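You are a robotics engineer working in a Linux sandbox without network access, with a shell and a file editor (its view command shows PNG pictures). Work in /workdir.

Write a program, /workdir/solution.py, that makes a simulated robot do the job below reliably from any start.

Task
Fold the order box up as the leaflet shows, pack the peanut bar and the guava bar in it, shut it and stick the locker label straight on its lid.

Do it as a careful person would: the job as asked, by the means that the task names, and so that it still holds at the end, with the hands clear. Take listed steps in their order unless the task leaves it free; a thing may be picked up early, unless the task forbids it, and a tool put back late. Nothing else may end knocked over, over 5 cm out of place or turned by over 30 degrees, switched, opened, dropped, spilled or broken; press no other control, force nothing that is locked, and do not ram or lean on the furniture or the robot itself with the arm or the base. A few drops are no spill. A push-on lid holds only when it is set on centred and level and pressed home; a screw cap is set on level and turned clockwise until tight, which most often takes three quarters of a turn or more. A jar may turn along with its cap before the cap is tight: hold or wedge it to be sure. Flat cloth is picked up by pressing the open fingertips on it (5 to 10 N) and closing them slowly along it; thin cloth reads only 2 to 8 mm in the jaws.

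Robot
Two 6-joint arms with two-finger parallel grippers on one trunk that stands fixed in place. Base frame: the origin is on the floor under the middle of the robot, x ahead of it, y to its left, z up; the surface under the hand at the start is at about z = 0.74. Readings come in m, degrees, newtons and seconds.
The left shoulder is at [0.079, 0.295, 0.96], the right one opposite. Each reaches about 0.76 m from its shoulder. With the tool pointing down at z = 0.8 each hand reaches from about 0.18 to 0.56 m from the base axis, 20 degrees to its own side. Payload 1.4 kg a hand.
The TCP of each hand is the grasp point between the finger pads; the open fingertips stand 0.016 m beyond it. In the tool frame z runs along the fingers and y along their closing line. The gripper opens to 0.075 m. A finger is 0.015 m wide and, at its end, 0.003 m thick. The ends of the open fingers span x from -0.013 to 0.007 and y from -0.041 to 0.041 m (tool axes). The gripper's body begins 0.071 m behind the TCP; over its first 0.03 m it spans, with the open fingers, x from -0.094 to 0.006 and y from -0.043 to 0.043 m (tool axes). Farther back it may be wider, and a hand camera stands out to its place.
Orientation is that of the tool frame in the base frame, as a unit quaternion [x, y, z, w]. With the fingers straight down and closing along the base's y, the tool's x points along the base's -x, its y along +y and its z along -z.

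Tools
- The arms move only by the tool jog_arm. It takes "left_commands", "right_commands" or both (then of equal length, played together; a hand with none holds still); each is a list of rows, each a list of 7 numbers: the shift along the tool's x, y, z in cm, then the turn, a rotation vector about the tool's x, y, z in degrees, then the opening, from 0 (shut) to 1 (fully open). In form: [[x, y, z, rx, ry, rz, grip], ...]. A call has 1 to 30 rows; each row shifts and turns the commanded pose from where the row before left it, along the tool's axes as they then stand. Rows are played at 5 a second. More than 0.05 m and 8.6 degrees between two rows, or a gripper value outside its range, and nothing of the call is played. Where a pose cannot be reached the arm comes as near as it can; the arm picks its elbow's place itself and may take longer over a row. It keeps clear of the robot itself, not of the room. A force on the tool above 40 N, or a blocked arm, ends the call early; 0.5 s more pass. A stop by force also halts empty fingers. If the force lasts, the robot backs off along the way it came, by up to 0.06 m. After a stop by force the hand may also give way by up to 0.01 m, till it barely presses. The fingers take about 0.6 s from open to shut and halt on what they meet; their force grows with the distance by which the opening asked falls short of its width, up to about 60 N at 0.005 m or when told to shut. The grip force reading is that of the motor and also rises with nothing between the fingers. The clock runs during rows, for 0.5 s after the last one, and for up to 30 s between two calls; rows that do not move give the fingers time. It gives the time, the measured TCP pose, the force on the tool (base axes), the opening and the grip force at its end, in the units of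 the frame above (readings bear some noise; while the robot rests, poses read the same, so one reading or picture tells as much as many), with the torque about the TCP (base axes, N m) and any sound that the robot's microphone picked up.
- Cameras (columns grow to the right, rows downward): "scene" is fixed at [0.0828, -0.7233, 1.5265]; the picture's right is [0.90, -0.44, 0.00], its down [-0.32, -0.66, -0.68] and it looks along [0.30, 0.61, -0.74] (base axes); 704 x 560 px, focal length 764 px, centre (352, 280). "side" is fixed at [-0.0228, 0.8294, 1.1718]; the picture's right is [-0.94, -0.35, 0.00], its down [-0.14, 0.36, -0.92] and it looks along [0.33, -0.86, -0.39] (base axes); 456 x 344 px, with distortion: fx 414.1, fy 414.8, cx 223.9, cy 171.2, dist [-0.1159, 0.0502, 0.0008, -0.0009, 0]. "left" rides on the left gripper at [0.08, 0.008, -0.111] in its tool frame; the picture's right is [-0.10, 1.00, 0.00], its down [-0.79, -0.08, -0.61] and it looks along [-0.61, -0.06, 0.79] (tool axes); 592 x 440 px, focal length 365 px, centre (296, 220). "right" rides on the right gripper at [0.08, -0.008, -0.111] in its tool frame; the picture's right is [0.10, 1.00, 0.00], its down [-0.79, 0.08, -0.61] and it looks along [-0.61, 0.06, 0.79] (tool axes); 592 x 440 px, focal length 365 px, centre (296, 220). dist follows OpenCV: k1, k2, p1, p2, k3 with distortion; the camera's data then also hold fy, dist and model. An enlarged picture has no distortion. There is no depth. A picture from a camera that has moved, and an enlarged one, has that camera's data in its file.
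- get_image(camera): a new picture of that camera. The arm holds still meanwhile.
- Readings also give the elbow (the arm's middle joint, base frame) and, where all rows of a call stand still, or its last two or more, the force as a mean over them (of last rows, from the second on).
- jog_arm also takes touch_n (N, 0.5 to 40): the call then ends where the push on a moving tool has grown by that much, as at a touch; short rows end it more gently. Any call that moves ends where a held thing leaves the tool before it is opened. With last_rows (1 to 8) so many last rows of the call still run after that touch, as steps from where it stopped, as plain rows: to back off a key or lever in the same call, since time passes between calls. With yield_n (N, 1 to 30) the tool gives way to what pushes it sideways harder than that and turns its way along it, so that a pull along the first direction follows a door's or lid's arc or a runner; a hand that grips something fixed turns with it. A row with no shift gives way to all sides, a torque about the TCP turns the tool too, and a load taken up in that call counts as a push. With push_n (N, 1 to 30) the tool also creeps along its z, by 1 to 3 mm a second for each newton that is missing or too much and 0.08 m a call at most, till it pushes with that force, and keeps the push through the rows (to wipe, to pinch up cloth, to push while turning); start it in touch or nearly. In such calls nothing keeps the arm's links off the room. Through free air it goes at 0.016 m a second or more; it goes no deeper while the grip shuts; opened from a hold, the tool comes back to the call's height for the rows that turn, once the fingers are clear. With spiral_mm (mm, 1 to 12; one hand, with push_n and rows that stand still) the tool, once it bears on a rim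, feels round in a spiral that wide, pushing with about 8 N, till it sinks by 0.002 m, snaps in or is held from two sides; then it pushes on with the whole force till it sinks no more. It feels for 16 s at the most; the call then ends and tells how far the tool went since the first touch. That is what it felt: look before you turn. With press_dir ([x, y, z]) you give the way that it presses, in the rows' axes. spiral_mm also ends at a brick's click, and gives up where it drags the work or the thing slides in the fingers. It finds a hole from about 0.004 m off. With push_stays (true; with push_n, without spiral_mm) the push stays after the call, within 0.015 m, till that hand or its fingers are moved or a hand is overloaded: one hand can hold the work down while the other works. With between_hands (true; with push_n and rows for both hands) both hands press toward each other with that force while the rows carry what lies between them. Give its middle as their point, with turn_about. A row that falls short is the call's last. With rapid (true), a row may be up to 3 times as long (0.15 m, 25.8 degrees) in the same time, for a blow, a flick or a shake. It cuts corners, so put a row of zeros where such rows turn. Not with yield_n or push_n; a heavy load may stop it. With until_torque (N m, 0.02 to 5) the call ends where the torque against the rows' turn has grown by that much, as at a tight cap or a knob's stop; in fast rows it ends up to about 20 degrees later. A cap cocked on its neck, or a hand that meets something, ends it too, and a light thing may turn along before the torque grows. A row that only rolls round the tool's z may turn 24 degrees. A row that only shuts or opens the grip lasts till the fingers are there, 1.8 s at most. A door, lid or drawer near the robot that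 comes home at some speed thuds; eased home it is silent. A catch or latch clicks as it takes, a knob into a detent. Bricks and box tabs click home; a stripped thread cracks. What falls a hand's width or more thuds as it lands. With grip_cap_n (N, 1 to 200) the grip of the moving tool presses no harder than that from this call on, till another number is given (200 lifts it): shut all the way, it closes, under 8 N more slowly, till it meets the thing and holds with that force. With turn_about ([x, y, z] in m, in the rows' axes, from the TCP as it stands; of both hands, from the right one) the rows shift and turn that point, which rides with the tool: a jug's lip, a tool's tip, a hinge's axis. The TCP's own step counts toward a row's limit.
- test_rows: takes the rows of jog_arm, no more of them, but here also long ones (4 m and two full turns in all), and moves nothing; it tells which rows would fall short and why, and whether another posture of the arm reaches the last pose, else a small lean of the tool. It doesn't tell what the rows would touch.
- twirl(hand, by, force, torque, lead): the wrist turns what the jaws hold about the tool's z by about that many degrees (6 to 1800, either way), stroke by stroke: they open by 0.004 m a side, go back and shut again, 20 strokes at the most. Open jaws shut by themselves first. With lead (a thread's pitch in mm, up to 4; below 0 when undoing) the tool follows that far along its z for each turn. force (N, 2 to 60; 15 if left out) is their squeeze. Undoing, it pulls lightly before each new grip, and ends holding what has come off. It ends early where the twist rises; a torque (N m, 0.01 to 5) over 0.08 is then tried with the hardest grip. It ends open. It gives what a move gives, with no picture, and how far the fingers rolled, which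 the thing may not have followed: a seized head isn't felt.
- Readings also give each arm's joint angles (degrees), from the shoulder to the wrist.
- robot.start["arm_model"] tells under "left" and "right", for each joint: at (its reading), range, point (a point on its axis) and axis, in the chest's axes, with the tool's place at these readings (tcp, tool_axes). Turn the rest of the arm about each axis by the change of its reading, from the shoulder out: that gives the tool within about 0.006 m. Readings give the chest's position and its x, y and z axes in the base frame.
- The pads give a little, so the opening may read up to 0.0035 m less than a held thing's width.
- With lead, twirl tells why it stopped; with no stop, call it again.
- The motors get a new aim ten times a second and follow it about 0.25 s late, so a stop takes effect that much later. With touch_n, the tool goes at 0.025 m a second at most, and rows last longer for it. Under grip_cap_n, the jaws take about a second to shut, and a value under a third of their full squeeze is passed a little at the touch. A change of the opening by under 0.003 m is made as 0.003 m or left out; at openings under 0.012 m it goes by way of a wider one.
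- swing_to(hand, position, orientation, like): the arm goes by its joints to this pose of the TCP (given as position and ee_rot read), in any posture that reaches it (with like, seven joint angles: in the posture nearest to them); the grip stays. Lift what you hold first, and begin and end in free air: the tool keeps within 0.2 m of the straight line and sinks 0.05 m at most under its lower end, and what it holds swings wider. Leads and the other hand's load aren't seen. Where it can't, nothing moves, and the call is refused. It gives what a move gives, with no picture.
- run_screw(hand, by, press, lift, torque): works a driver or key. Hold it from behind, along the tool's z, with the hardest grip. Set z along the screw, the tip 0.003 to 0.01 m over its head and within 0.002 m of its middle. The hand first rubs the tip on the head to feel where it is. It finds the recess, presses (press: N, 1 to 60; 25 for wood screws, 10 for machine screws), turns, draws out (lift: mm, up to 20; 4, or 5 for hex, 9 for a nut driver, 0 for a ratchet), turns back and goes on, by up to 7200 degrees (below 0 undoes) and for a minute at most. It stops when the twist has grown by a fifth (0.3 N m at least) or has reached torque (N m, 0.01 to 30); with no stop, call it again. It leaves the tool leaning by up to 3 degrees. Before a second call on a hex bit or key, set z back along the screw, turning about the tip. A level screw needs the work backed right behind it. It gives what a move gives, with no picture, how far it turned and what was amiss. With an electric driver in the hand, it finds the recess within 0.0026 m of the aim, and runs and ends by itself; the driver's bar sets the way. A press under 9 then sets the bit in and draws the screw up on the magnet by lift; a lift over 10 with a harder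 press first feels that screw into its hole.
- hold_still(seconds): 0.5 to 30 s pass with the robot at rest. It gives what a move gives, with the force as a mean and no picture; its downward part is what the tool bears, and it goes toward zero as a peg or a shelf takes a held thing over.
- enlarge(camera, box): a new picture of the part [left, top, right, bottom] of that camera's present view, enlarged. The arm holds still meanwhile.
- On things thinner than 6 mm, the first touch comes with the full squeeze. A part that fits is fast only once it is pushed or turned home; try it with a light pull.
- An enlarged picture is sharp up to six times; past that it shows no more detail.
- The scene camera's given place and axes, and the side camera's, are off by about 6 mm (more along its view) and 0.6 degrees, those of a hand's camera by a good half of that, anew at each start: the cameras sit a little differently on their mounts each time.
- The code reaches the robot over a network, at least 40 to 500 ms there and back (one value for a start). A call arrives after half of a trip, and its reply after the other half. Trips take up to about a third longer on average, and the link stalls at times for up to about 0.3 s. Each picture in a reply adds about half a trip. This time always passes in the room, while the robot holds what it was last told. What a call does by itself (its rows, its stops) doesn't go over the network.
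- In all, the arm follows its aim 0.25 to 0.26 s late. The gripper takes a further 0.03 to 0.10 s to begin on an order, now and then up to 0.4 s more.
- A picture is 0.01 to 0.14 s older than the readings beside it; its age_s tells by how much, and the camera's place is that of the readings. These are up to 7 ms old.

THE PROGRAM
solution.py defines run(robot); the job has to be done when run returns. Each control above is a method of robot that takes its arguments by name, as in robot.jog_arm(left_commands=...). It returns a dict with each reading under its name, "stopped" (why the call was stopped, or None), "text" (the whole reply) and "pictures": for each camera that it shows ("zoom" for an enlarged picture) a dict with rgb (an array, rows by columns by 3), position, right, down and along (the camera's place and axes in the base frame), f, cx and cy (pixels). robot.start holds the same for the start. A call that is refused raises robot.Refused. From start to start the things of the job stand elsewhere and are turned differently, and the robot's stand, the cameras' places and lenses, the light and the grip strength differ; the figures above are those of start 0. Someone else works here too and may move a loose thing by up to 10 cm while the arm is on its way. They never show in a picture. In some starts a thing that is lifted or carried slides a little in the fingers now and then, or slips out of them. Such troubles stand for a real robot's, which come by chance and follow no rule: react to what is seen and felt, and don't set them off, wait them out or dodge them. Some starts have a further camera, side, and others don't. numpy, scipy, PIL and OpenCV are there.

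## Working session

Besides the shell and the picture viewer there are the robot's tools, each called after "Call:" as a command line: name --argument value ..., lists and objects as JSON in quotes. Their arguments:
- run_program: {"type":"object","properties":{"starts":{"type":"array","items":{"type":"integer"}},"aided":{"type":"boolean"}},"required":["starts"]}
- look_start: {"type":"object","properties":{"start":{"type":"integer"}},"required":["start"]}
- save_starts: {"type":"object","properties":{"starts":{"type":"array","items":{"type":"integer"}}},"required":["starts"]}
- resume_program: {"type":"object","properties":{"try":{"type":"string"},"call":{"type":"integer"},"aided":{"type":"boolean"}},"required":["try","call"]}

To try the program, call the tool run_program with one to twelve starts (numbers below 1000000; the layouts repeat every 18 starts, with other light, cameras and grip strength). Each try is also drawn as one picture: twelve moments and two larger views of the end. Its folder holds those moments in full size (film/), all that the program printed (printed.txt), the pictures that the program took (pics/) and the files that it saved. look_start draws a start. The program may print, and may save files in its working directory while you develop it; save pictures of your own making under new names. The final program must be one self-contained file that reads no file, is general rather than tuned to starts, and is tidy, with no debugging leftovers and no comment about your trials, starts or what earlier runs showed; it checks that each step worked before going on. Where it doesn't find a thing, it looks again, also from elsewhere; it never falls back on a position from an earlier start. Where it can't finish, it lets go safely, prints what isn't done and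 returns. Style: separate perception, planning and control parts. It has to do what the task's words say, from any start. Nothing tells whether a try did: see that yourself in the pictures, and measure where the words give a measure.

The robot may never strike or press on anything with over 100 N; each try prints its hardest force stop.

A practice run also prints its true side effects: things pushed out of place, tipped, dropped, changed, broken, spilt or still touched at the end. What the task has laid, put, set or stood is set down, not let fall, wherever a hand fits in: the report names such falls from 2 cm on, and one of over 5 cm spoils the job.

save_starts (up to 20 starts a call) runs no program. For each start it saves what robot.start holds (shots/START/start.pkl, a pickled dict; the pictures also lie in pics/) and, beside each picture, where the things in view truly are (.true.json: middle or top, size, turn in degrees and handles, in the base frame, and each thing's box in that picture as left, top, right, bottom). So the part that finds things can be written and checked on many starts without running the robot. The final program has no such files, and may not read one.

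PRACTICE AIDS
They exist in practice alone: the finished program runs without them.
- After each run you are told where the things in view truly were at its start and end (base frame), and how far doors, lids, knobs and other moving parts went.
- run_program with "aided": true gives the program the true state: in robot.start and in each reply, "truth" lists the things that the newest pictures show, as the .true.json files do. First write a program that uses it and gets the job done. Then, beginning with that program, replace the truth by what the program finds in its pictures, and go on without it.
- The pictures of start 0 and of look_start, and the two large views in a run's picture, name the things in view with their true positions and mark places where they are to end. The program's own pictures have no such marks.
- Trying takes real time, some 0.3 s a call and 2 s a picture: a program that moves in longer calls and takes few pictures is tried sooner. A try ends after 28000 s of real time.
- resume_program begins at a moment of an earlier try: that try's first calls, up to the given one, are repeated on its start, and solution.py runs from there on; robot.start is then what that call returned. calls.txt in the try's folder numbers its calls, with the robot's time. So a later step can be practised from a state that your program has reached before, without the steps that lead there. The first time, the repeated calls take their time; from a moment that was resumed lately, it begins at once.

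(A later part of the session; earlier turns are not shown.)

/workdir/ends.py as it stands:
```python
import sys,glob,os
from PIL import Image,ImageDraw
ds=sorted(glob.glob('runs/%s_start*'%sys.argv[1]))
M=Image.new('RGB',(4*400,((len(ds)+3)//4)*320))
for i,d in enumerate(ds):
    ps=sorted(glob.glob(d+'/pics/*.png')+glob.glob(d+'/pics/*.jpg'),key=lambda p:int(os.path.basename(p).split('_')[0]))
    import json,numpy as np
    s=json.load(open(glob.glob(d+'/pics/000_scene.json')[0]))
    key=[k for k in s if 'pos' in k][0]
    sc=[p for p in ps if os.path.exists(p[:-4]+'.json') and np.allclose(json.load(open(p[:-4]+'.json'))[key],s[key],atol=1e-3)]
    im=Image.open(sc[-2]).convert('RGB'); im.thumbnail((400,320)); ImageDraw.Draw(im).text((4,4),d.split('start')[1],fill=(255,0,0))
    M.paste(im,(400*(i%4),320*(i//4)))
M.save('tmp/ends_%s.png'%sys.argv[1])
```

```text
truly, parts that move: order box left front ear turns from 90 (shut) to 0 (open) degrees: -0 at the start, -31.3 to 158.6 on the way, 89.5 at the end; order box right outer wall turns from 90 (shut) to 0 (open) degrees: -0 at the start, -0 to 90.4 on the way, 89.5 at the end; order box right wall top turns from 90 (shut) to 0 (open) degrees: 0 at the start, -0.2 to 95.9 on the way, 90.7 at the end; order box right front ear turns from 90 (shut) to 0 (open) degrees: -0 at the start, -31.3 to 153.5 on the way, 89.5 at the end; order box right inner wall turns from 90 (shut) to 0 (open) degrees: 0 at the start, 0 to 99.8 on the way, 88.6 at the end; order box left wall top turns from 90 (shut) to 0 (open) degrees: 0 at the start, -0.1 to 92.6 on the way, 90.9 at the end; order box left inner wall turns from 90 (shut) to 0 (open) degrees: 0 at the start, 0 to 102.9 on the way, 88.3 at the end; order box left outer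 wall turns from 90 (shut) to 0 (open) degrees: -0 at the start, -0 to 90.5 on the way, 89.5 at the end

start 214: the program ran to its end; ended at 1341 s after 835 calls; force stops 0; side effects: none; picture: runs/126_start214/film.png
truly, at the start (base frame, m): order box middle [0.251, 0.02, 0.741], turned -64.0 degrees; peanut bar middle [0.29, 0.287, 0.748], turned -146.0 degrees; order box inside top [0.254, 0.021, 0.743], turned -64.0 degrees; guava bar middle [0.431, 0.333, 0.748], turned -130.0 degrees; locker label middle [0.474, -0.346, 0.815], turned -51.0 degrees; order box right outer wall middle [0.305, -0.09, 0.741], turned to -0.0 degrees (shut 90.0, open 0.0); order box left lid wing middle [0.357, 0.188, 0.741], turned to 0.0 degrees (shut 90.0, open 0.0); order box right wall top middle [0.319, -0.119, 0.741], turned to 0.0 degrees (shut 90.0, open 0.0); order box right inner wall middle [0.333, -0.148, 0.741], turned to 0.0 degrees (shut 90.0, open 0.0); order box right back ear middle [0.377, -0.046, 0.741], turned to 0.0 degrees (shut 90.0, open 0.0); order box left back ear middle [0.275, 0.16, 0.741], turned to 0.0 degrees (shut 90.0, open 0.0); order box right front ear middle [0.226, -0.121, 0.741], turned to -0.0 degrees (shut 90.0, open 0.0); order box lid middle [0.402, 0.095, 0.741], turned to -0.0 degrees (shut 90.0, open 0.0); order box back wall middle [0.327, 0.058, 0.741], turned to -0.0 degrees (shut 90.0, open 0.0); order box tuck flap middle [0.474, 0.131, 0.741], turned to -0.0 degrees (shut 90.0, open 0.0); order box left outer wall middle [0.196, 0.129, 0.741], turned to -0.0 degrees (shut 90.0, open 0.0)
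truly, at the end (base frame, m): order box middle [0.398, 0.042, 0.741], turned -60.0 degrees; peanut bar middle [0.415, 0.017, 0.751], turned -59.0 degrees; order box inside top [0.401, 0.044, 0.743], turned -60.0 degrees; guava bar middle [0.381, 0.071, 0.751], turned -59.0 degrees; locker label middle [0.4, 0.044, 0.799], turned -60.0 degrees; order box left wall top middle [0.352, 0.12, 0.8], turned to 87.9 degrees (shut 90.0, open 0.0); order box left back ear middle [0.379, 0.136, 0.769], turned to 89.5 degrees (shut 90.0, open 0.0); order box left outer wall middle [0.351, 0.123, 0.771], turned to 89.5 degrees (shut 90.0, open 0.0); order box left inner wall middle [0.354, 0.117, 0.771], turned to 91.4 degrees (shut 90.0, open 0.0); order box left lid wing middle [0.358, 0.111, 0.776], turned to 95.8 degrees (shut 90.0, open 0.0); order box left front ear middle [0.325, 0.104, 0.769], turned to 89.5 degrees (shut 90.0, open 0.0); order box right front ear middle [0.416, -0.052, 0.769], turned to 89.5 degrees (shut 90.0, open 0.0); order box front wall middle [0.349, 0.013, 0.77], turned to 89.4 degrees (shut 90.0, open 0.0); order box right wall top middle [0.444, -0.036, 0.8], turned to 89.2 degrees (shut 90.0, open 0.0); order box tuck flap middle [0.352, 0.015, 0.769], turned to 88.2 degrees (shut 90.0, open 0.0); order box right lid wing middle [0.439, -0.027, 0.776], turned to 95.3 degrees (shut 90.0, open 0.0)
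truly, parts that move: order box right outer wall turns from 90 (shut) to 0 (open) degrees: -0 at the start, -0 to 90.4 on the way, 89.5 at the end; order box left lid wing turns from 90 (shut) to 0 (open) degrees: 0 at the start, 0 to 162.2 on the way, 95.8 at the end; order box right wall top turns from 90 (shut) to 0 (open) degrees: 0 at the start, 0 to 92.3 on the way, 89.2 at the end; order box right inner wall turns from 90 (shut) to 0 (open) degrees: 0 at the start, 0 to 108.1 on the way, 90.1 at the end; order box right back ear turns from 90 (shut) to 0 (open) degrees: 0 at the start, -27.8 to 158.3 on the way, 89.5 at the end; order box left back ear turns from 90 (shut) to 0 (open) degrees: 0 at the start, -27.8 to 151.2 on the way, 89.5 at the end; order box right front ear turns from 90 (shut) to 0 (open) degrees: -0 at the start, -31.2 to 153.4 on the way, 89.5 at the end; order box lid turns from 90 (shut) to 0 (open) degrees: -0 at the start, -4.9 to 91.5 on the way, 91.3 at the end
```

```bash
cd /workdir && md5sum solution.py solution_good3.py; cat cp.py; awk '{printf "%s:%s:%s ", $1,$2,substr($4,1,3)}' runs/126_start204/calls.txt | cut -c1500-5000
```

```text
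970972c80521a4788ed3526468b60aa3  solution.py
970972c80521a4788ed3526468b60aa3  solution_good3.py
# cp.py RUN_S call call ... -> tmp/m.png (pictures of a clean run, by call number)
import sys,os,cv2,numpy as np
d='/workdir/runs/'+sys.argv[1].replace('_','_start'); calls=[int(l.split()[0]) for l in open(d+'/calls.txt') if 'enlarge' in l]
P=dict(zip(calls,sorted((f for f in os.listdir(d+'/pics') if f.endswith('zoom.png')),key=lambda f:int(f.split('_')[0])))); W=int(os.environ.get('W',400)); n=int(os.environ.get('N',4)); I=[]
for c in map(int,sys.argv[2:]):
    im=cv2.imread(d+'/pics/'+P[c]); s=min(W/im.shape[1],W*.8/im.shape[0]); im=cv2.resize(im,None,fx=s,fy=s,interpolation=cv2.INTER_AREA); t=np.zeros((int(W*.8),W,3),np.uint8); t[:im.shape[0],:im.shape[1]]=im[:int(W*.8),:W]; cv2.putText(t,str(c),(3,16),0,.55,(0,0,255),2); I.append(t)
I+=[I[0]*0]*(-len(I)%n); cv2.imwrite('/workdir/tmp/m.png',np.vstack([np.hstack(I[i:i+n]) for i in range(0,len(I),n)]))
8:enl 121:218.1:enl 122:218.3:enl 123:225.0:jog 124:225.1:enl 125:225.3:enl 126:225.6:enl 127:228.6:jog 128:234.1:jog 129:234.3:enl 130:234.5:enl 131:234.8:enl 132:239.9:jog 133:241.0:jog 134:241.2:enl 135:241.4:enl 136:241.6:enl 137:241.8:enl 138:243.6:jog 139:243.7:enl 140:243.9:enl 141:244.2:enl 142:244.4:enl 143:245.8:jog 144:246.0:enl 145:246.2:enl 146:246.4:enl 147:246.7:enl 148:248.4:jog 149:248.5:enl 150:248.8:enl 151:249.0:enl 152:249.2:enl 153:251.1:jog 154:251.2:enl 155:251.5:enl 156:251.7:enl 157:252.0:enl 158:254.2:jog 159:254.3:enl 160:254.6:enl 161:254.8:enl 162:255.0:enl 163:259.2:jog 164:259.4:enl 165:259.6:enl 166:259.9:enl 167:260.1:enl 168:262.9:jog 169:263.0:enl 170:263.2:enl 171:263.5:enl 172:263.7:enl 173:269.0:jog 174:278.7:hol 175:282.3:jog 176:285.2:jog 177:290.7:jog 178:294.8:jog 179:295.7:swi 180:296.9:jog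 181:297.1:enl 182:297.3:enl 183:297.5:enl 184:297.8:enl 185:305.7:jog 186:305.9:enl 187:306.1:enl 188:306.3:enl 189:308.7:jog 190:311.9:jog 191:313.8:jog 192:314.8:jog 193:316.5:jog 194:317.3:jog 195:319.4:jog 196:322.1:jog 197:322.2:enl 198:322.4:enl 199:322.7:enl 200:322.9:enl 201:328.7:jog 202:328.9:enl 203:329.1:enl 204:329.3:enl 205:332.5:jog 206:335.8:jog 207:336.0:enl 208:336.2:enl 209:336.4:enl 210:342.5:jog 211:348.4:jog 212:349.5:jog 213:349.6:enl 214:349.8:enl 215:350.1:enl 216:350.3:enl 217:351.9:jog 218:352.0:enl 219:352.2:enl 220:352.5:enl 221:352.7:enl 222:354.4:jog 223:354.6:enl 224:354.8:enl 225:355.1:enl 226:355.3:enl 227:362.6:enl 228:362.9:enl 229:363.1:enl 230:363.3:enl 231:368.1:jog 232:377.8:hol 233:383.7:jog 234:385.6:jog 235:388.3:jog 236:391.2:jog 237:396.5:jog 238:396.6:enl 239:396.8:enl 240:397.1:enl 241:397.3:enl 242:404.7:enl 243:404.9:enl 244:405.1:enl 245:405.4:enl 246:410.0:enl 247:410.3:enl 248:410.5:enl 249:410.7:enl 250:415.7:enl 251:416.0:enl 252:416.3:enl 253:416.6:enl 
```

View /workdir/runs/126_start204/film.png

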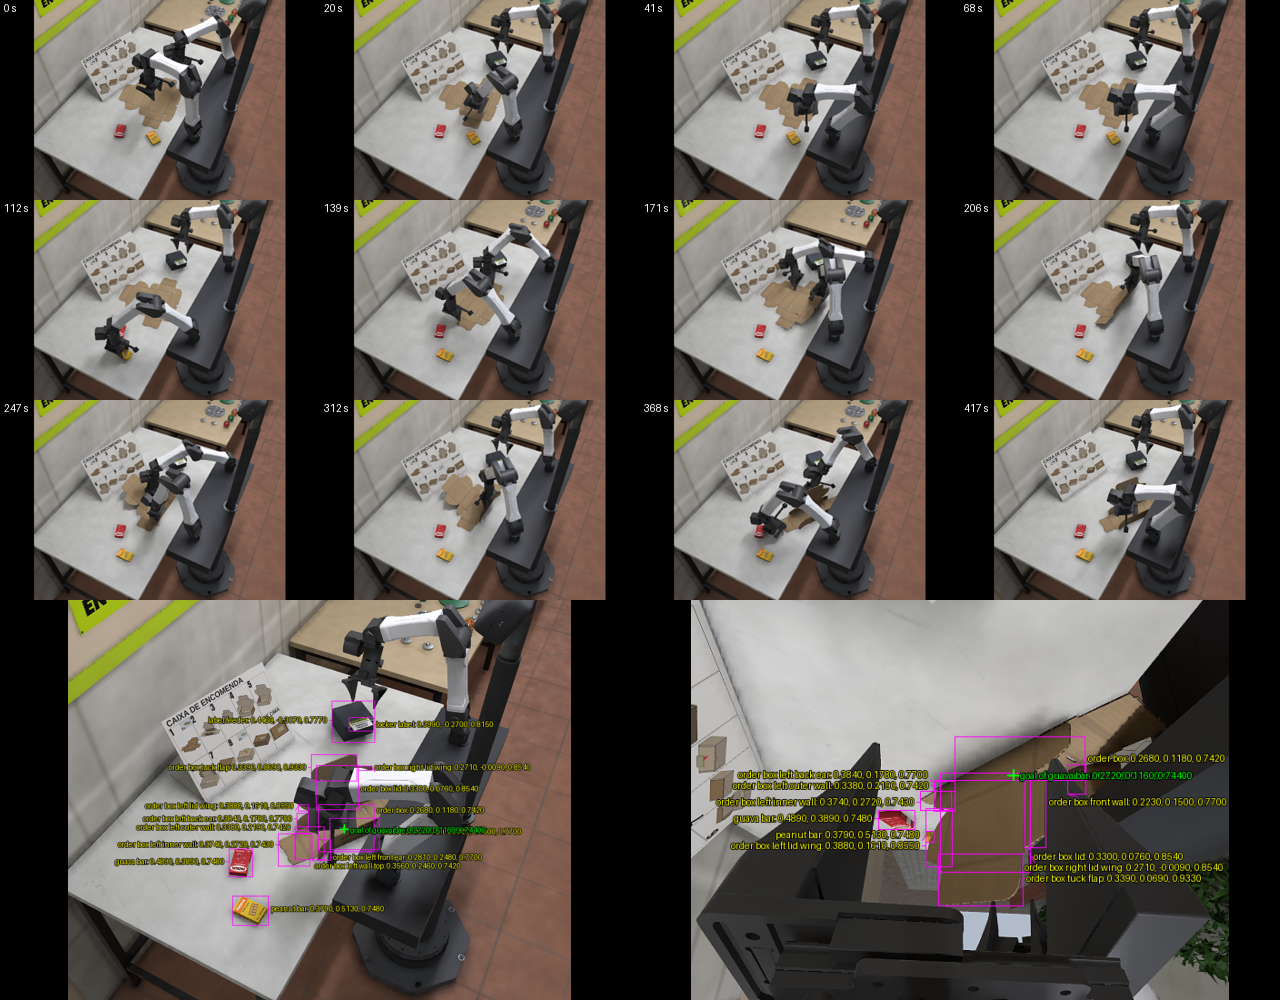

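```bash
cd /workdir && W=330 N=4 python3 cp.py 126_204 207 208 209 201 213 214 215 216 218 219 220 221 223 224 225 226 227 228 229 230 238 239 240 241
```

```text
Traceback (most recent call last):
  File "/workdir/cp.py", line 6, in <module>
    im=cv2.imread(d+'/pics/'+P[c]); s=min(W/im.shape[1],W*.8/im.shape[0]); im=cv2.resize(im,None,fx=s,fy=s,interpolation=cv2.INTER_AREA); t=np.zeros((int(W*.8),W,3),np.uint8); t[:im.shape[0],:im.shape[1]]=im[:int(W*.8),:W]; cv2.putText(t,str(c),(3,16),0,.55,(0,0,255),2); I.append(t)
                             ~^^^
KeyError: 201
```

View /workdir/tmp/m.png

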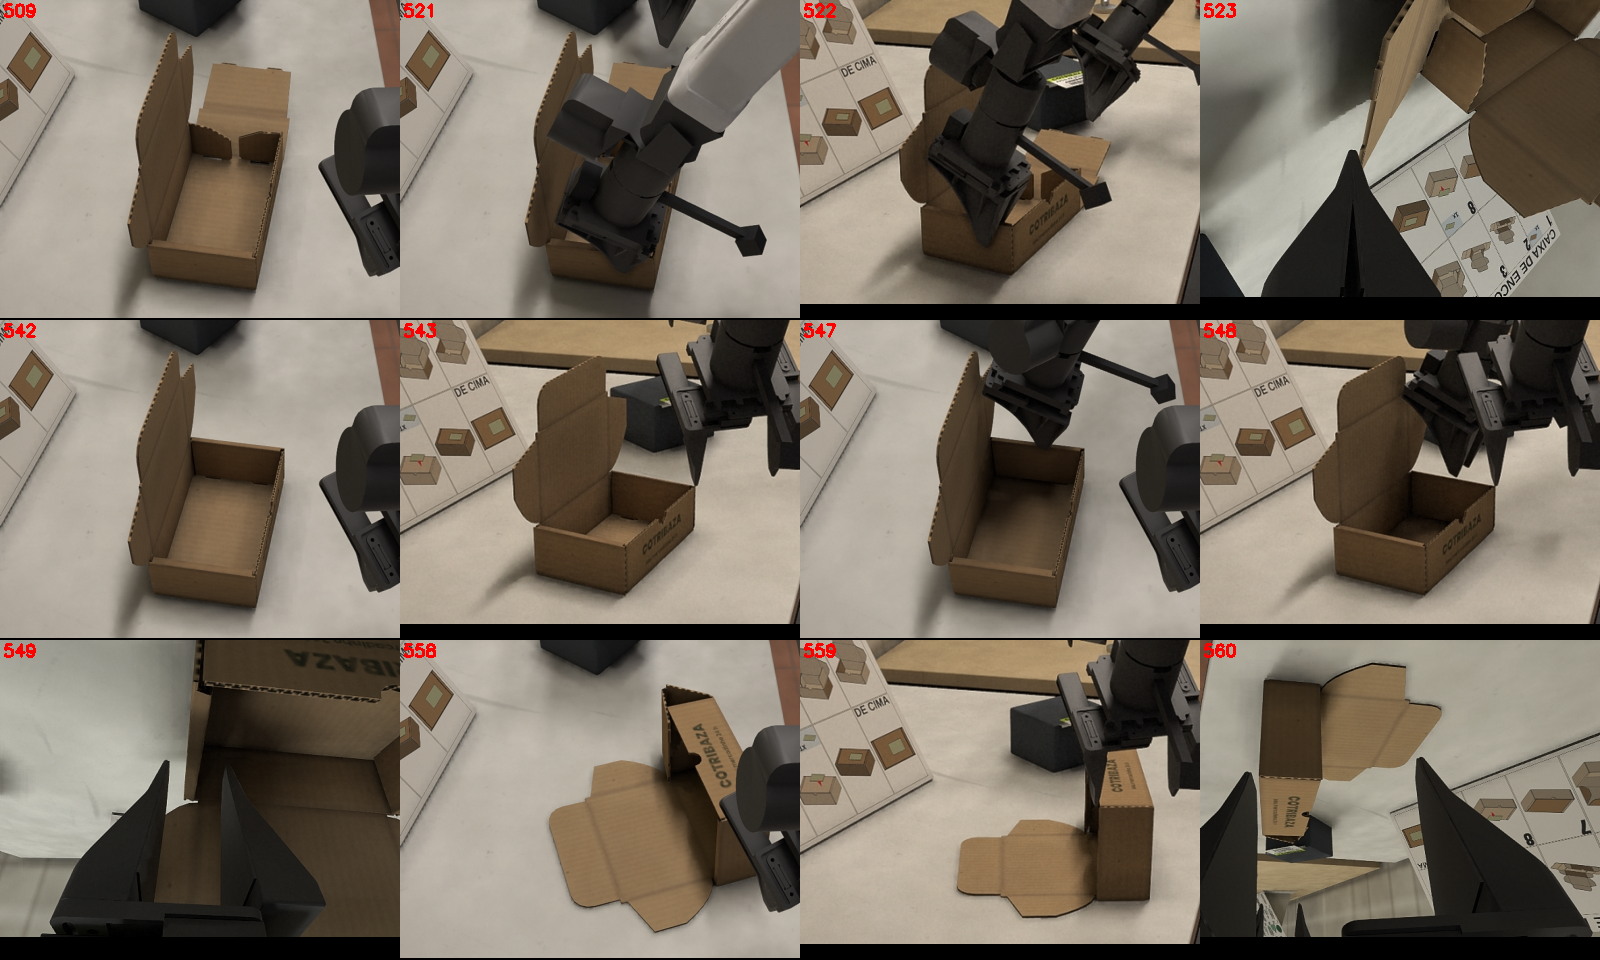

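```bash
cd /workdir && rm tmp/m.png; W=330 N=4 python3 cp.py 126_204 207 208 209 202 213 214 215 216 218 219 220 221 223 224 225 226 238 239 240 241
```

```text
(no output)
```

View /workdir/tmp/m.png

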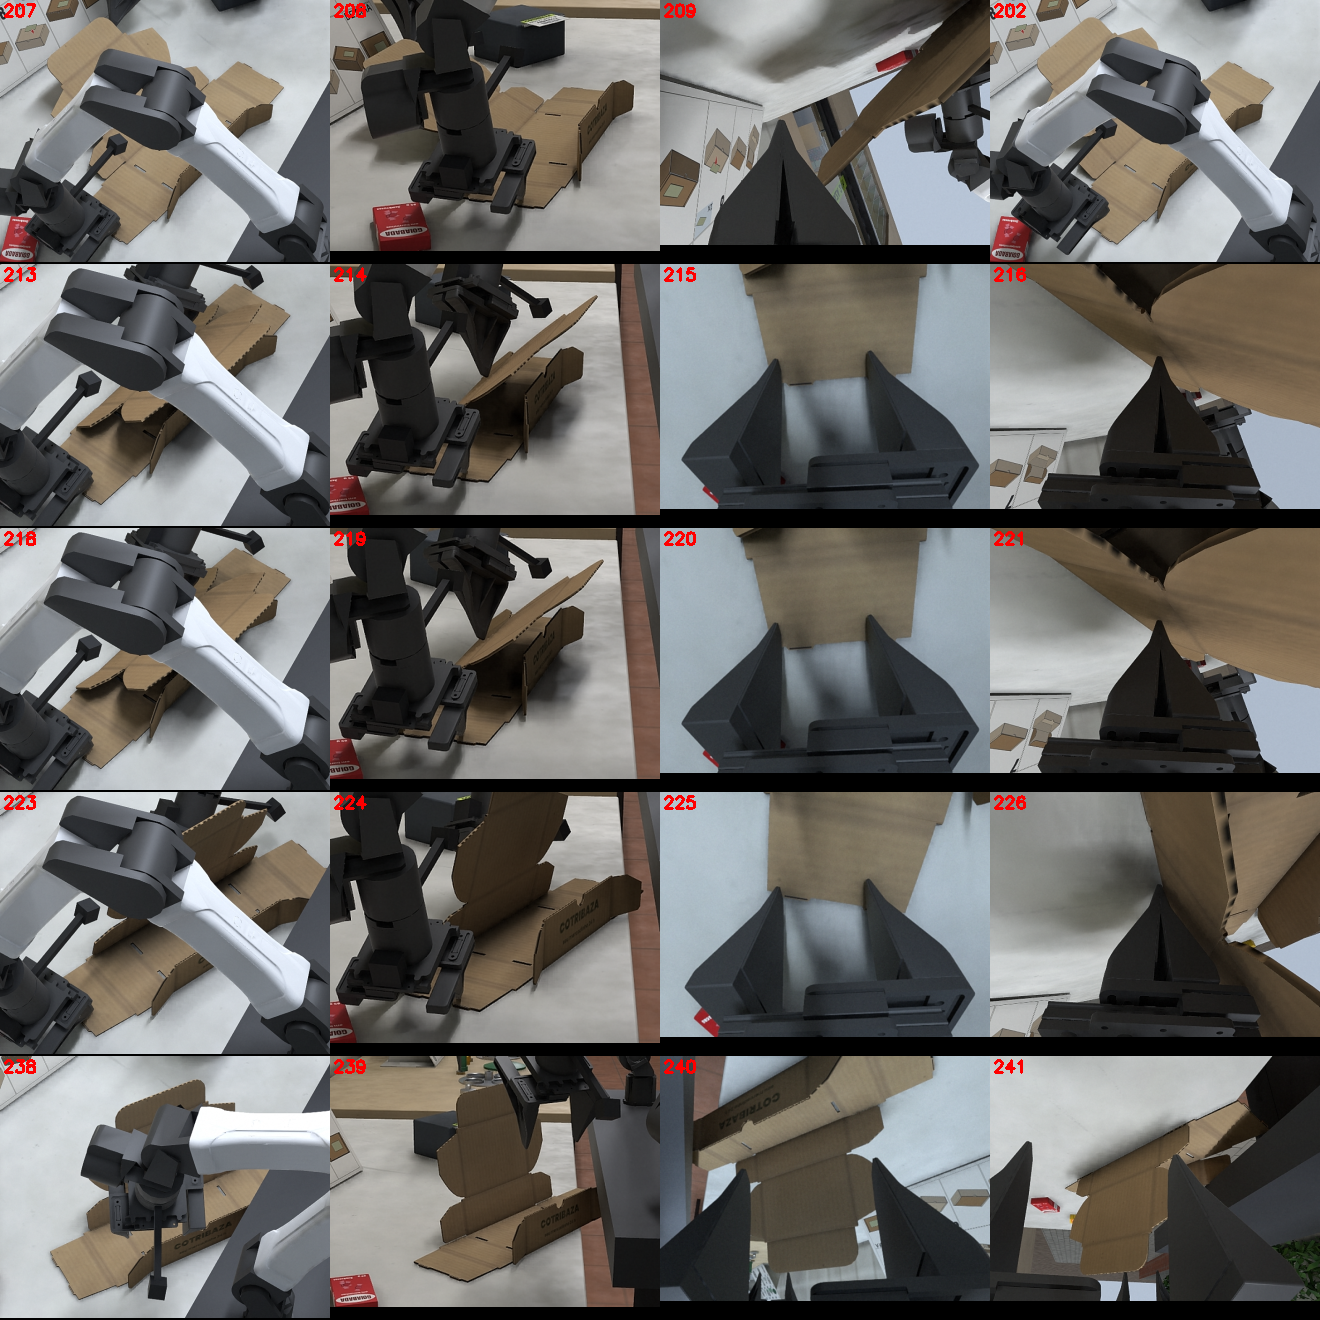

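```bash
cd /workdir; awk '{c=substr($4,1,1); if(c!=p) printf " %s:%d%s", $1,$2,c; else printf "%s",c; p=c}' runs/126_start195/calls.txt
```

```text
 1:3jj 3:7eeeeeeeeeeee 15:13j 16:13e 17:15j 18:15e 19:19j 20:19e 21:22j 22:22e 23:25j 24:25e 25:27j 26:27e 27:32j 28:32ee 30:35j 31:35e 32:37j 33:38s 34:39j 35:39e 36:43j 37:43e 38:46j 39:46e 40:49j 41:49e 42:51j 43:51e 44:57jj 46:58eeeeeeee 54:78j 55:78e 56:80jjjjjjjjjjjj 68:101eeeee 73:106j 74:107s 75:108j 76:108e 77:111jjjjjjjjjjjj 89:126s 90:127jjjjjj 96:139eeeee 101:147jj 103:149s 104:150j 105:150eee 108:154jj 110:157eee 113:159jjjj 117:171eeee 121:177jj 123:185h 124:189j 125:194h 126:196jjjj 130:206eeee 134:213jjj 137:217eeee 141:224j 142:224eee 145:227jj 147:230eee 150:236jj 152:237eeee 156:239j 157:239eeee 161:241j 162:241eeee 166:243j 167:243eeee 171:245j 172:245eeee 176:247j 177:256h 178:260jjjj 182:270eeee 186:277j 187:277eee 190:279jjjjjjjj 198:292eeee 202:299jj 204:300eee 207:304jj 209:308eee 212:317jjj 215:324eeee 219:325j 220:325eeee 224:327j 225:327eeee 229:329j 230:338h 231:344jjjjjj 237:359eeee 241:368jj 243:369eee 246:372jj 248:376eee 251:378jjjjjjjjjj 261:397h 262:401jjjjj 267:414eeee 271:420j 272:420eee 275:422jjjjjjjj 283:435eeee 287:440j 288:440eee 291:443jj 293:447eee 296:450jjjjjjjjjj 306:469h 307:473jjjj 311:482eeee 315:489j 316:489eee 319:492jj 321:497eee 324:499jjjjjjjjjjj 335:520h 336:524jjjj 340:536eeee 344:541j 345:541eee 348:544jj 350:550eee 353:552jjjjjjjjjjj 364:573h 365:576jjjj 369:586eeee 373:591j 374:592eee 377:595jj 379:598eee 382:600jjjjjjjjj 391:628eeee 395:635j 396:635eee 399:638jj 401:641eee 404:646jjjj 408:655eeee 412:661j 413:661eee 416:664jj 418:669eee 421:675jjjjj 426:688eeee 430:693j 431:693eee 434:696jj 436:700eee 439:706jj 441:717h 442:721j 443:722ss 445:725jjjjjjjjjj 455:745eeee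 459:750j 460:750eee 463:752jjj 466:756h 467:758jj 469:761eeee 473:766j 474:766eee 477:769jjjj 481:777eee 484:779jjjjjjjjjjjj 496:811eeee 500:818j 501:818eee 504:821jjjjjj 510:831eee 513:837jj 515:849h 516:852j 517:853ss 519:856jjjjjjjjjjjjj 532:879eeee 536:883j 537:883eee 540:885jj 542:888h 543:890jj 545:893eeeeee 551:899j 552:899e 553:902jjjjjjjj 561:914eeee 565:916jjjjjjj 572:928ee 574:933j 575:933e 576:935jjjjjjjjjjjj 588:949s 589:955j 590:956s 591:957j 592:957eeee 596:959jjjjjjj 603:970e 604:973jj 606:976eee 609:978jjjjjj 615:992h 616:996jj 618:1000s 619:1002j 620:1002eeee 624:1007j 625:1007eee 628:1009jjjjj 633:1017eee 636:1019jjjjjjjjjjj 647:1039h 648:1043jjjjjjj 655:1054eeee 659:1060j 660:1060eee 663:1062jjjjjj 669:1070eee 672:1072jjjjjjjjjj 682:1092h 683:1095jjjjjjj 690:1107eeee 694:1111j 695:1111eee 698:1113jjjj 702:1118eeee 706:1120jjjj 710:1126eeee 714:1130j 715:1140h 716:1143jj 718:1146eeee 722:1150j 723:1150e 724:1153jjjjjj 730:1169eeeeeeee 738:1176jjjjjjjjjjjjjj 752:1203eeeee 757:1207j 758:1207eee 761:1209jjjjjjjjjj 771:1250eeeee
```

View /workdir/runs/126_start195/film.png

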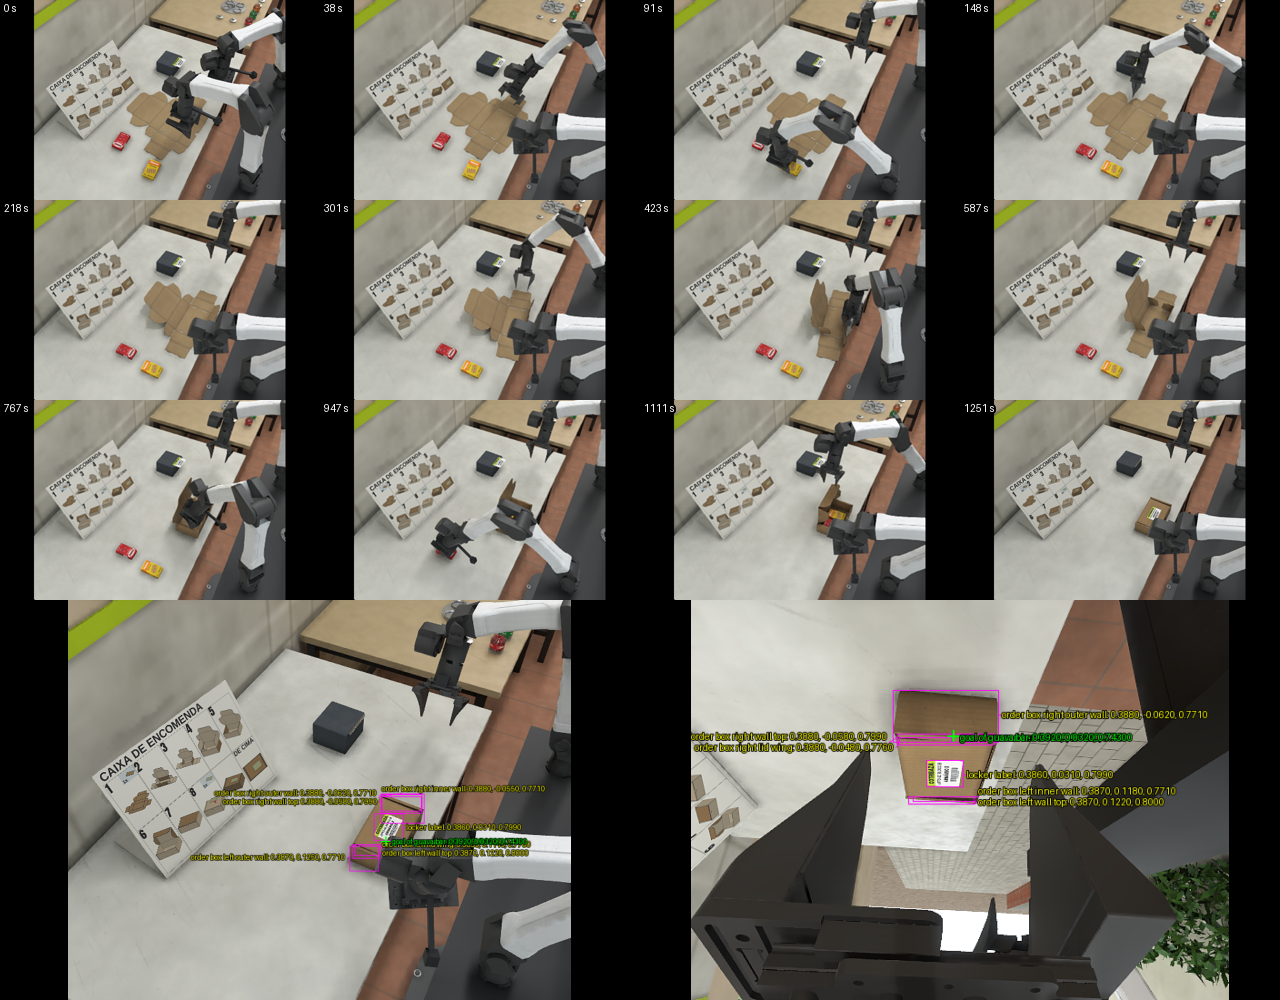

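```bash
cd /workdir; cat > exp/e72.py <<'E'
def run(robot):
    def show(t,r): print(t,'o %.1f g %.1f'%(r['left_opening']*1e3,r['left_finger_force']),r.get('stopped') or '',end=' | ')
    def go(o,n,**k):
        r=robot.jog_arm(left_commands=[[0.0]*6+[o/75]]*n,**k); show(o,r); return r
    show('start',robot.start); print()
    for less in (0,1,3):
        go(56-less,1,grip_cap_n=200.0); go(53-less,2); go(50-less,2)
        for i in range(3): show('h',robot.hold_still(seconds=0.5))
        print()
    go(75,2)
E
cp exp/e72.py solution.py; cat exp/e71.py | head -60
```

```text
def main(job):
    job.attempt(*job.stages()[0]); V.stage=0; w,h=job.world,job.hands; b=h.body; R=np.random.default_rng(V.key)
    def ways(bar):
        m=bar_shifts(bar,[(0,bar)]); return [replace(x,cost=x.cost+3*(x.note[0]!=(-30,0))) for x in m]
    ask=PLAN[int(os.getcwd().split('start')[-1])]
    for name in ('guava bar','peanut bar'):
        try:
            for _ in range(3):
                move,w.bars[name]=job.reach_for(name,w.bars[name],ways,[name]); taking,laying=sections(move); side=move.side; a=h.arms[side]
                h.lead(side,taking[:3]); job.eyes.view(side)
                if np.linalg.norm((truething(name)-w.bars[name])[:2,3])<.009: break
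                h.lead(side,taking[1::-1]); w.bars[name]=job.eyes.locate(name,w.bars[name])
        except Failure as e: log('X skip',name,e); continue
        o=[]; dead=0
        for i in range(200):
            h.lead(side,[Step(shifted(taking[2].tip@pose(rot(Z,R.uniform(-1,1)),(0,R.uniform(-.002,.002),0)),R.uniform(-.001,.004)*Z),(ask+6)*MM)])
            b._move_fingers(side,(ask+3)*MM,1); q=a.opening*1e3; c=a.command; t=V.t; b._move_fingers(side,ask*MM,2); st=c is not a.command
            o.append('%.1f:%.1f/%.1f%s(%.1f)'%(q,a.opening*1e3,a.grip,'!'*st,V.t-t))
            dead=dead+1 if a.grip<.4 else 0
            if dead>4: break
        log('X',name[0],0,ask,' '.join(o))
        b._move_fingers(side,.075,2); h.lead(side,taking[1::-1])
```

Call:
resume_program --try "126_start195" --call 78 --aided true

```text
start 195: the program ran to its end; ended at 132 s after 19 calls; force stops 0; side effects: none; picture: runs/127_start195/film.png
truly, at the start (base frame, m): order box middle [0.449, 0.084, 0.741], turned -97.0 degrees; peanut bar middle [0.443, 0.366, 0.748], turned -177.0 degrees; order box inside top [0.453, 0.084, 0.743], turned -97.0 degrees; guava bar middle [0.641, 0.304, 0.748], turned 1.0 degrees; locker label middle [0.603, -0.264, 0.815], turned -92.0 degrees; order box left front ear middle [0.38, 0.209, 0.741], turned to -0.0 degrees (shut 90.0, open 0.0); order box right front ear middle [0.351, -0.019, 0.741], turned to -0.0 degrees (shut 90.0, open 0.0); order box front wall middle [0.365, 0.095, 0.741], turned to 0.0 degrees (shut 90.0, open 0.0); order box left outer wall middle [0.465, 0.206, 0.741], turned to -0.0 degrees (shut 90.0, open 0.0); order box left wall top middle [0.469, 0.238, 0.741], turned to 0.0 degrees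 (shut 90.0, open 0.0); order box left inner wall middle [0.473, 0.269, 0.741], turned to 0.0 degrees (shut 90.0, open 0.0); order box right wall top middle [0.43, -0.069, 0.741], turned to 0.0 degrees (shut 90.0, open 0.0); order box right inner wall middle [0.426, -0.101, 0.741], turned to 0.0 degrees (shut 90.0, open 0.0); order box right outer wall middle [0.434, -0.037, 0.741], turned to -0.0 degrees (shut 90.0, open 0.0); order box left back ear middle [0.547, 0.188, 0.741], turned to 0.0 degrees (shut 90.0, open 0.0); order box right back ear middle [0.518, -0.04, 0.741], turned to 0.0 degrees (shut 90.0, open 0.0)
truly, at the end (base frame, m): order box middle [0.449, 0.084, 0.741], turned -97.0 degrees; peanut bar middle [0.443, 0.364, 0.748], turned -90.0 degrees; order box inside top [0.453, 0.084, 0.743], turned -97.0 degrees; guava bar middle [0.641, 0.304, 0.748], turned 1.0 degrees; locker label middle [0.603, -0.264, 0.815], turned -92.0 degrees; order box left lid wing middle [0.631, 0.165, 0.741], turned to 0.0 degrees (shut 90.0, open 0.0); order box left back ear middle [0.547, 0.188, 0.741], turned to 0.0 degrees (shut 90.0, open 0.0); order box left inner wall middle [0.473, 0.269, 0.741], turned to 0.0 degrees (shut 90.0, open 0.0); order box left wall top middle [0.469, 0.238, 0.741], turned to 0.0 degrees (shut 90.0, open 0.0); order box left outer wall middle [0.465, 0.206, 0.741], turned to -0.0 degrees (shut 90.0, open 0.0); order box right inner wall middle [0.426, -0.101, 0.741], turned to 0.0 degrees (shut 90.0, open 0.0); order box lid middle [0.618, 0.063, 0.741], turned to -0.0 degrees (shut 90.0, open 0.0); order box back wall middle [0.534, 0.073, 0.741], turned to -0.0 degrees (shut 90.0, open 0.0); order box right wall top middle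 [0.43, -0.069, 0.741], turned to 0.0 degrees (shut 90.0, open 0.0); order box tuck flap middle [0.697, 0.053, 0.741], turned to -0.0 degrees (shut 90.0, open 0.0); leaflet middle [0.872, 0.155, 0.873], turned -99.0 degrees
truly, parts that move: order box left front ear turns from 90 (shut) to 0 (open) degrees: -0 at the start, -0 to -0 on the way, -0 at the end; order box right front ear turns from 90 (shut) to 0 (open) degrees: -0 at the start, -0 to -0 on the way, -0 at the end; order box front wall turns from 90 (shut) to 0 (open) degrees: 0 at the start, 0 to 0 on the way, 0 at the end; order box left outer wall turns from 90 (shut) to 0 (open) degrees: -0 at the start, -0 to -0 on the way, -0 at the end; order box left wall top turns from 90 (shut) to 0 (open) degrees: 0 at the start, 0 to 0 on the way, 0 at the end; order box left inner wall turns from 90 (shut) to 0 (open) degrees: 0 at the start, 0 to 0 on the way, 0 at the end; order box right wall top turns from 90 (shut) to 0 (open) degrees: 0 at the start, 0 to 0 on the way, 0 at the end; order box right inner wall turns from 90 (shut) to 0 (open) degrees: 0 at the start, 0 to 0 on the way, 0 at the end
start o 74.7 g 0.1  | 
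56 o 55.8 g 0.0  | 53 o 52.8 g 0.1  | 50 o 49.8 g 0.0  | h o 49.8 g 0.1  | h o 49.8 g 0.1  | h o 49.8 g 0.0  | 
55 o 54.9 g 0.1  | 52 o 51.9 g 0.1  | 49 o 48.9 g 0.0  | h o 48.9 g 0.0  | h o 48.9 g 0.0  | h o 48.9 g 0.0  | 
53 o 52.8 g 0.0  | 50 o 49.8 g 0.0  | 47 o 46.8 g 0.1  | h o 46.8 g 0.1  | h o 46.8 g 0.0  | h o 46.8 g 0.1  | 
75 o 74.7 g 0.1  |
```

```bash
cd /workdir; cat > exp/e73.py <<'E'
def run(robot):
    r=robot.start
    print(r['t'],'o %.1f g %.1f'%(r['left_opening']*1e3,r['left_finger_force']),r['left_position'],r['left_force'],r.get('stopped') or '')
    print([l for l in r['text'].split('\n') if not l.startswith(('left_','right_','chest','t:'))])
    robot.get_image(camera='left')
E
cp exp/e73.py solution.py; sed -n '76,92p;574,603p' runs/126_start195/calls.txt | awk '{printf "%s:%s%s ", $1,$2,substr($4,1,1)}'; W=330 N=4 python3 cp.py 126_195 76 96 575 592 593 594 595 603
```

```text
76:108.7e 77:111.0j 78:112.0j 79:113.0j 80:114.5j 81:115.5j 82:116.5j 83:118.2j 84:119.2j 85:120.2j 86:121.1j 87:122.5j 88:126.1j 89:126.9s 90:127.9j 91:130.1j 92:132.5j 574:933.4j 575:933.5e 576:935.9j 577:937.7j 578:938.7j 579:939.7j 580:940.6j 581:942.0j 582:943.0j 583:944.0j 584:945.0j 585:946.0j 586:947.4j 587:949.1j 588:949.9s 589:955.3j 590:956.1s 591:957.1j 592:957.2e 593:957.3e 594:957.4e 595:957.5e 596:959.0j 597:960.0j 598:961.0j 599:964.6j 600:966.2j 601:967.0j 602:970.0j 603:970.1e 
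```

View /workdir/tmp/m.png

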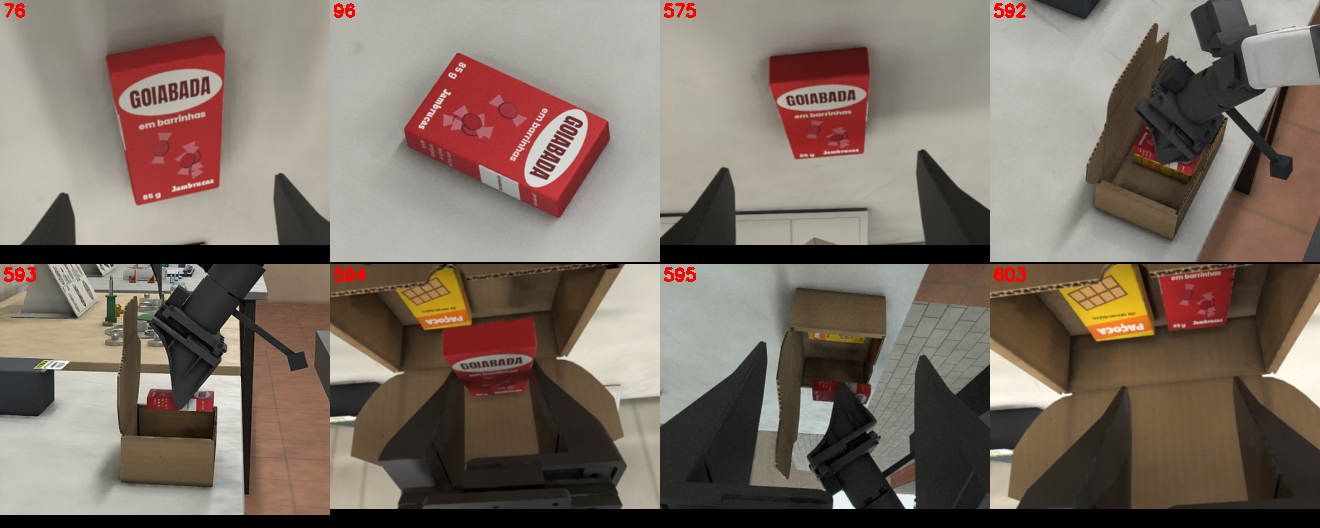

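```bash
cd /workdir && cat > exp/e73.py <<'E'
def run(robot):
    def show(t,r): print(t,'t %.1f o %.1f g %.1f'%(r['t'],r['left_opening']*1e3,r['left_finger_force']),r['left_force'],r.get('stopped') or '')
    def go(o,n,**k):
        r=robot.jog_arm(left_commands=[[0.0]*6+[o/75]]*n,**k); show(o,r); return r
    show('start',robot.start)
    print([l for l in robot.start['text'].split('\n') if not l.startswith(('left_','right_','chest','t:'))])
    for i in range(2): show('h',robot.hold_still(seconds=0.5))
    go(55,1,grip_cap_n=200.0); go(52,2); go(49,2)
    for i in range(2): show('h',robot.hold_still(seconds=0.5))
    go(75,2)
E
cp exp/e73.py solution.py
```

```text
(no output)
```

Call:
resume_program --try "126_start195" --call 83 --aided true

```text
start 195: the program ran to its end; ended at 127 s after 8 calls; force stops 0; side effects: ob guava broken; picture: runs/128_start195/film.png
truly, at the start (base frame, m): order box middle [0.449, 0.084, 0.741], turned -97.0 degrees; peanut bar middle [0.443, 0.366, 0.748], turned -177.0 degrees; order box inside top [0.453, 0.084, 0.743], turned -97.0 degrees; guava bar middle [0.641, 0.304, 0.748], turned 1.0 degrees; locker label middle [0.603, -0.264, 0.815], turned -92.0 degrees; order box left front ear middle [0.38, 0.209, 0.741], turned to -0.0 degrees (shut 90.0, open 0.0); order box right front ear middle [0.351, -0.019, 0.741], turned to -0.0 degrees (shut 90.0, open 0.0); order box front wall middle [0.365, 0.095, 0.741], turned to 0.0 degrees (shut 90.0, open 0.0); order box left outer wall middle [0.465, 0.206, 0.741], turned to -0.0 degrees (shut 90.0, open 0.0); order box left wall top middle [0.469, 0.238, 0.741], turned to 0.0 degrees (shut 90.0, open 0.0); order box left inner wall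 middle [0.473, 0.269, 0.741], turned to 0.0 degrees (shut 90.0, open 0.0); order box right wall top middle [0.43, -0.069, 0.741], turned to 0.0 degrees (shut 90.0, open 0.0); order box right inner wall middle [0.426, -0.101, 0.741], turned to 0.0 degrees (shut 90.0, open 0.0); order box right outer wall middle [0.434, -0.037, 0.741], turned to -0.0 degrees (shut 90.0, open 0.0); order box left back ear middle [0.547, 0.188, 0.741], turned to 0.0 degrees (shut 90.0, open 0.0); order box right back ear middle [0.518, -0.04, 0.741], turned to 0.0 degrees (shut 90.0, open 0.0)
truly, at the end (base frame, m): order box middle [0.449, 0.084, 0.741], turned -97.0 degrees; peanut bar middle [0.443, 0.364, 0.748], turned -90.0 degrees; order box inside top [0.453, 0.084, 0.743], turned -97.0 degrees; guava bar middle [0.65, 0.303, 0.748], turned 2.0 degrees; locker label middle [0.603, -0.264, 0.815], turned -92.0 degrees; order box left lid wing middle [0.631, 0.165, 0.741], turned to 0.0 degrees (shut 90.0, open 0.0); order box left back ear middle [0.547, 0.188, 0.741], turned to 0.0 degrees (shut 90.0, open 0.0); order box left inner wall middle [0.473, 0.269, 0.741], turned to 0.0 degrees (shut 90.0, open 0.0); order box left wall top middle [0.469, 0.238, 0.741], turned to 0.0 degrees (shut 90.0, open 0.0); order box left outer wall middle [0.465, 0.206, 0.741], turned to -0.0 degrees (shut 90.0, open 0.0); order box lid middle [0.618, 0.063, 0.741], turned to -0.0 degrees (shut 90.0, open 0.0); order box right inner wall middle [0.426, -0.101, 0.741], turned to 0.0 degrees (shut 90.0, open 0.0); order box tuck flap middle [0.697, 0.053, 0.741], turned to -0.0 degrees (shut 90.0, open 0.0); leaflet middle [0.872, 0.155, 0.873], turned -99.0 degrees; order box back wall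 middle [0.534, 0.073, 0.741], turned to -0.0 degrees (shut 90.0, open 0.0); order box right wall top middle [0.43, -0.069, 0.741], turned to 0.0 degrees (shut 90.0, open 0.0)
truly, parts that move: order box left front ear turns from 90 (shut) to 0 (open) degrees: -0 at the start, -0 to -0 on the way, -0 at the end; order box right front ear turns from 90 (shut) to 0 (open) degrees: -0 at the start, -0 to -0 on the way, -0 at the end; order box front wall turns from 90 (shut) to 0 (open) degrees: 0 at the start, 0 to 0 on the way, 0 at the end; order box left outer wall turns from 90 (shut) to 0 (open) degrees: -0 at the start, -0 to -0 on the way, -0 at the end; order box left wall top turns from 90 (shut) to 0 (open) degrees: 0 at the start, 0 to 0 on the way, 0 at the end; order box left inner wall turns from 90 (shut) to 0 (open) degrees: 0 at the start, 0 to 0 on the way, 0 at the end; order box right wall top turns from 90 (shut) to 0 (open) degrees: 0 at the start, 0 to 0 on the way, 0 at the end; order box right inner wall turns from 90 (shut) to 0 (open) degrees: 0 at the start, 0 to 0 on the way, 0 at the end
start t 118.2 o 50.4 g 0.3 [-1.4, -0.6, 1.7] stopped in row 2 (left hand): the held thing left the tool; the commanded pose is now the measured one
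["left joints allow a turn about the tool's z of: [30.0, -10.0]", 'stopped in row 2 (left hand): the held thing left the tool; the commanded pose is now the measured one']
h t 119.2 o 50.4 g 0.5 [-0.7, 0.3, 1.8] 
h t 120.3 o 50.4 g 0.3 [-0.7, -0.7, 1.6] 
55 t 121.3 o 55.2 g 0.1 [4.4, 0.8, 1.4] 
52 t 122.3 o 52.2 g 0.1 [3.7, 0.6, 0.8] 
49 t 123.3 o 48.0 g 5.2 [-1.4, 0.5, 0.4] 
h t 124.3 o 48.0 g 4.9 [-1.9, -0.5, 0.0] 
h t 125.4 o 48.0 g 5.4 [-1.4, 0.2, 0.3] 
75 t 126.6 o 74.7 g 0.1 [-3.0, 0.0, 1.7]
```

```bash
cd /workdir; cat > solution.py <<'E'
def run(robot):
    robot.get_image(camera='left')
    robot.jog_arm(left_commands=[[0.0]*6+[1.0]]*2)
    robot.get_image(camera='left')
E
```

```text
(no output)
```

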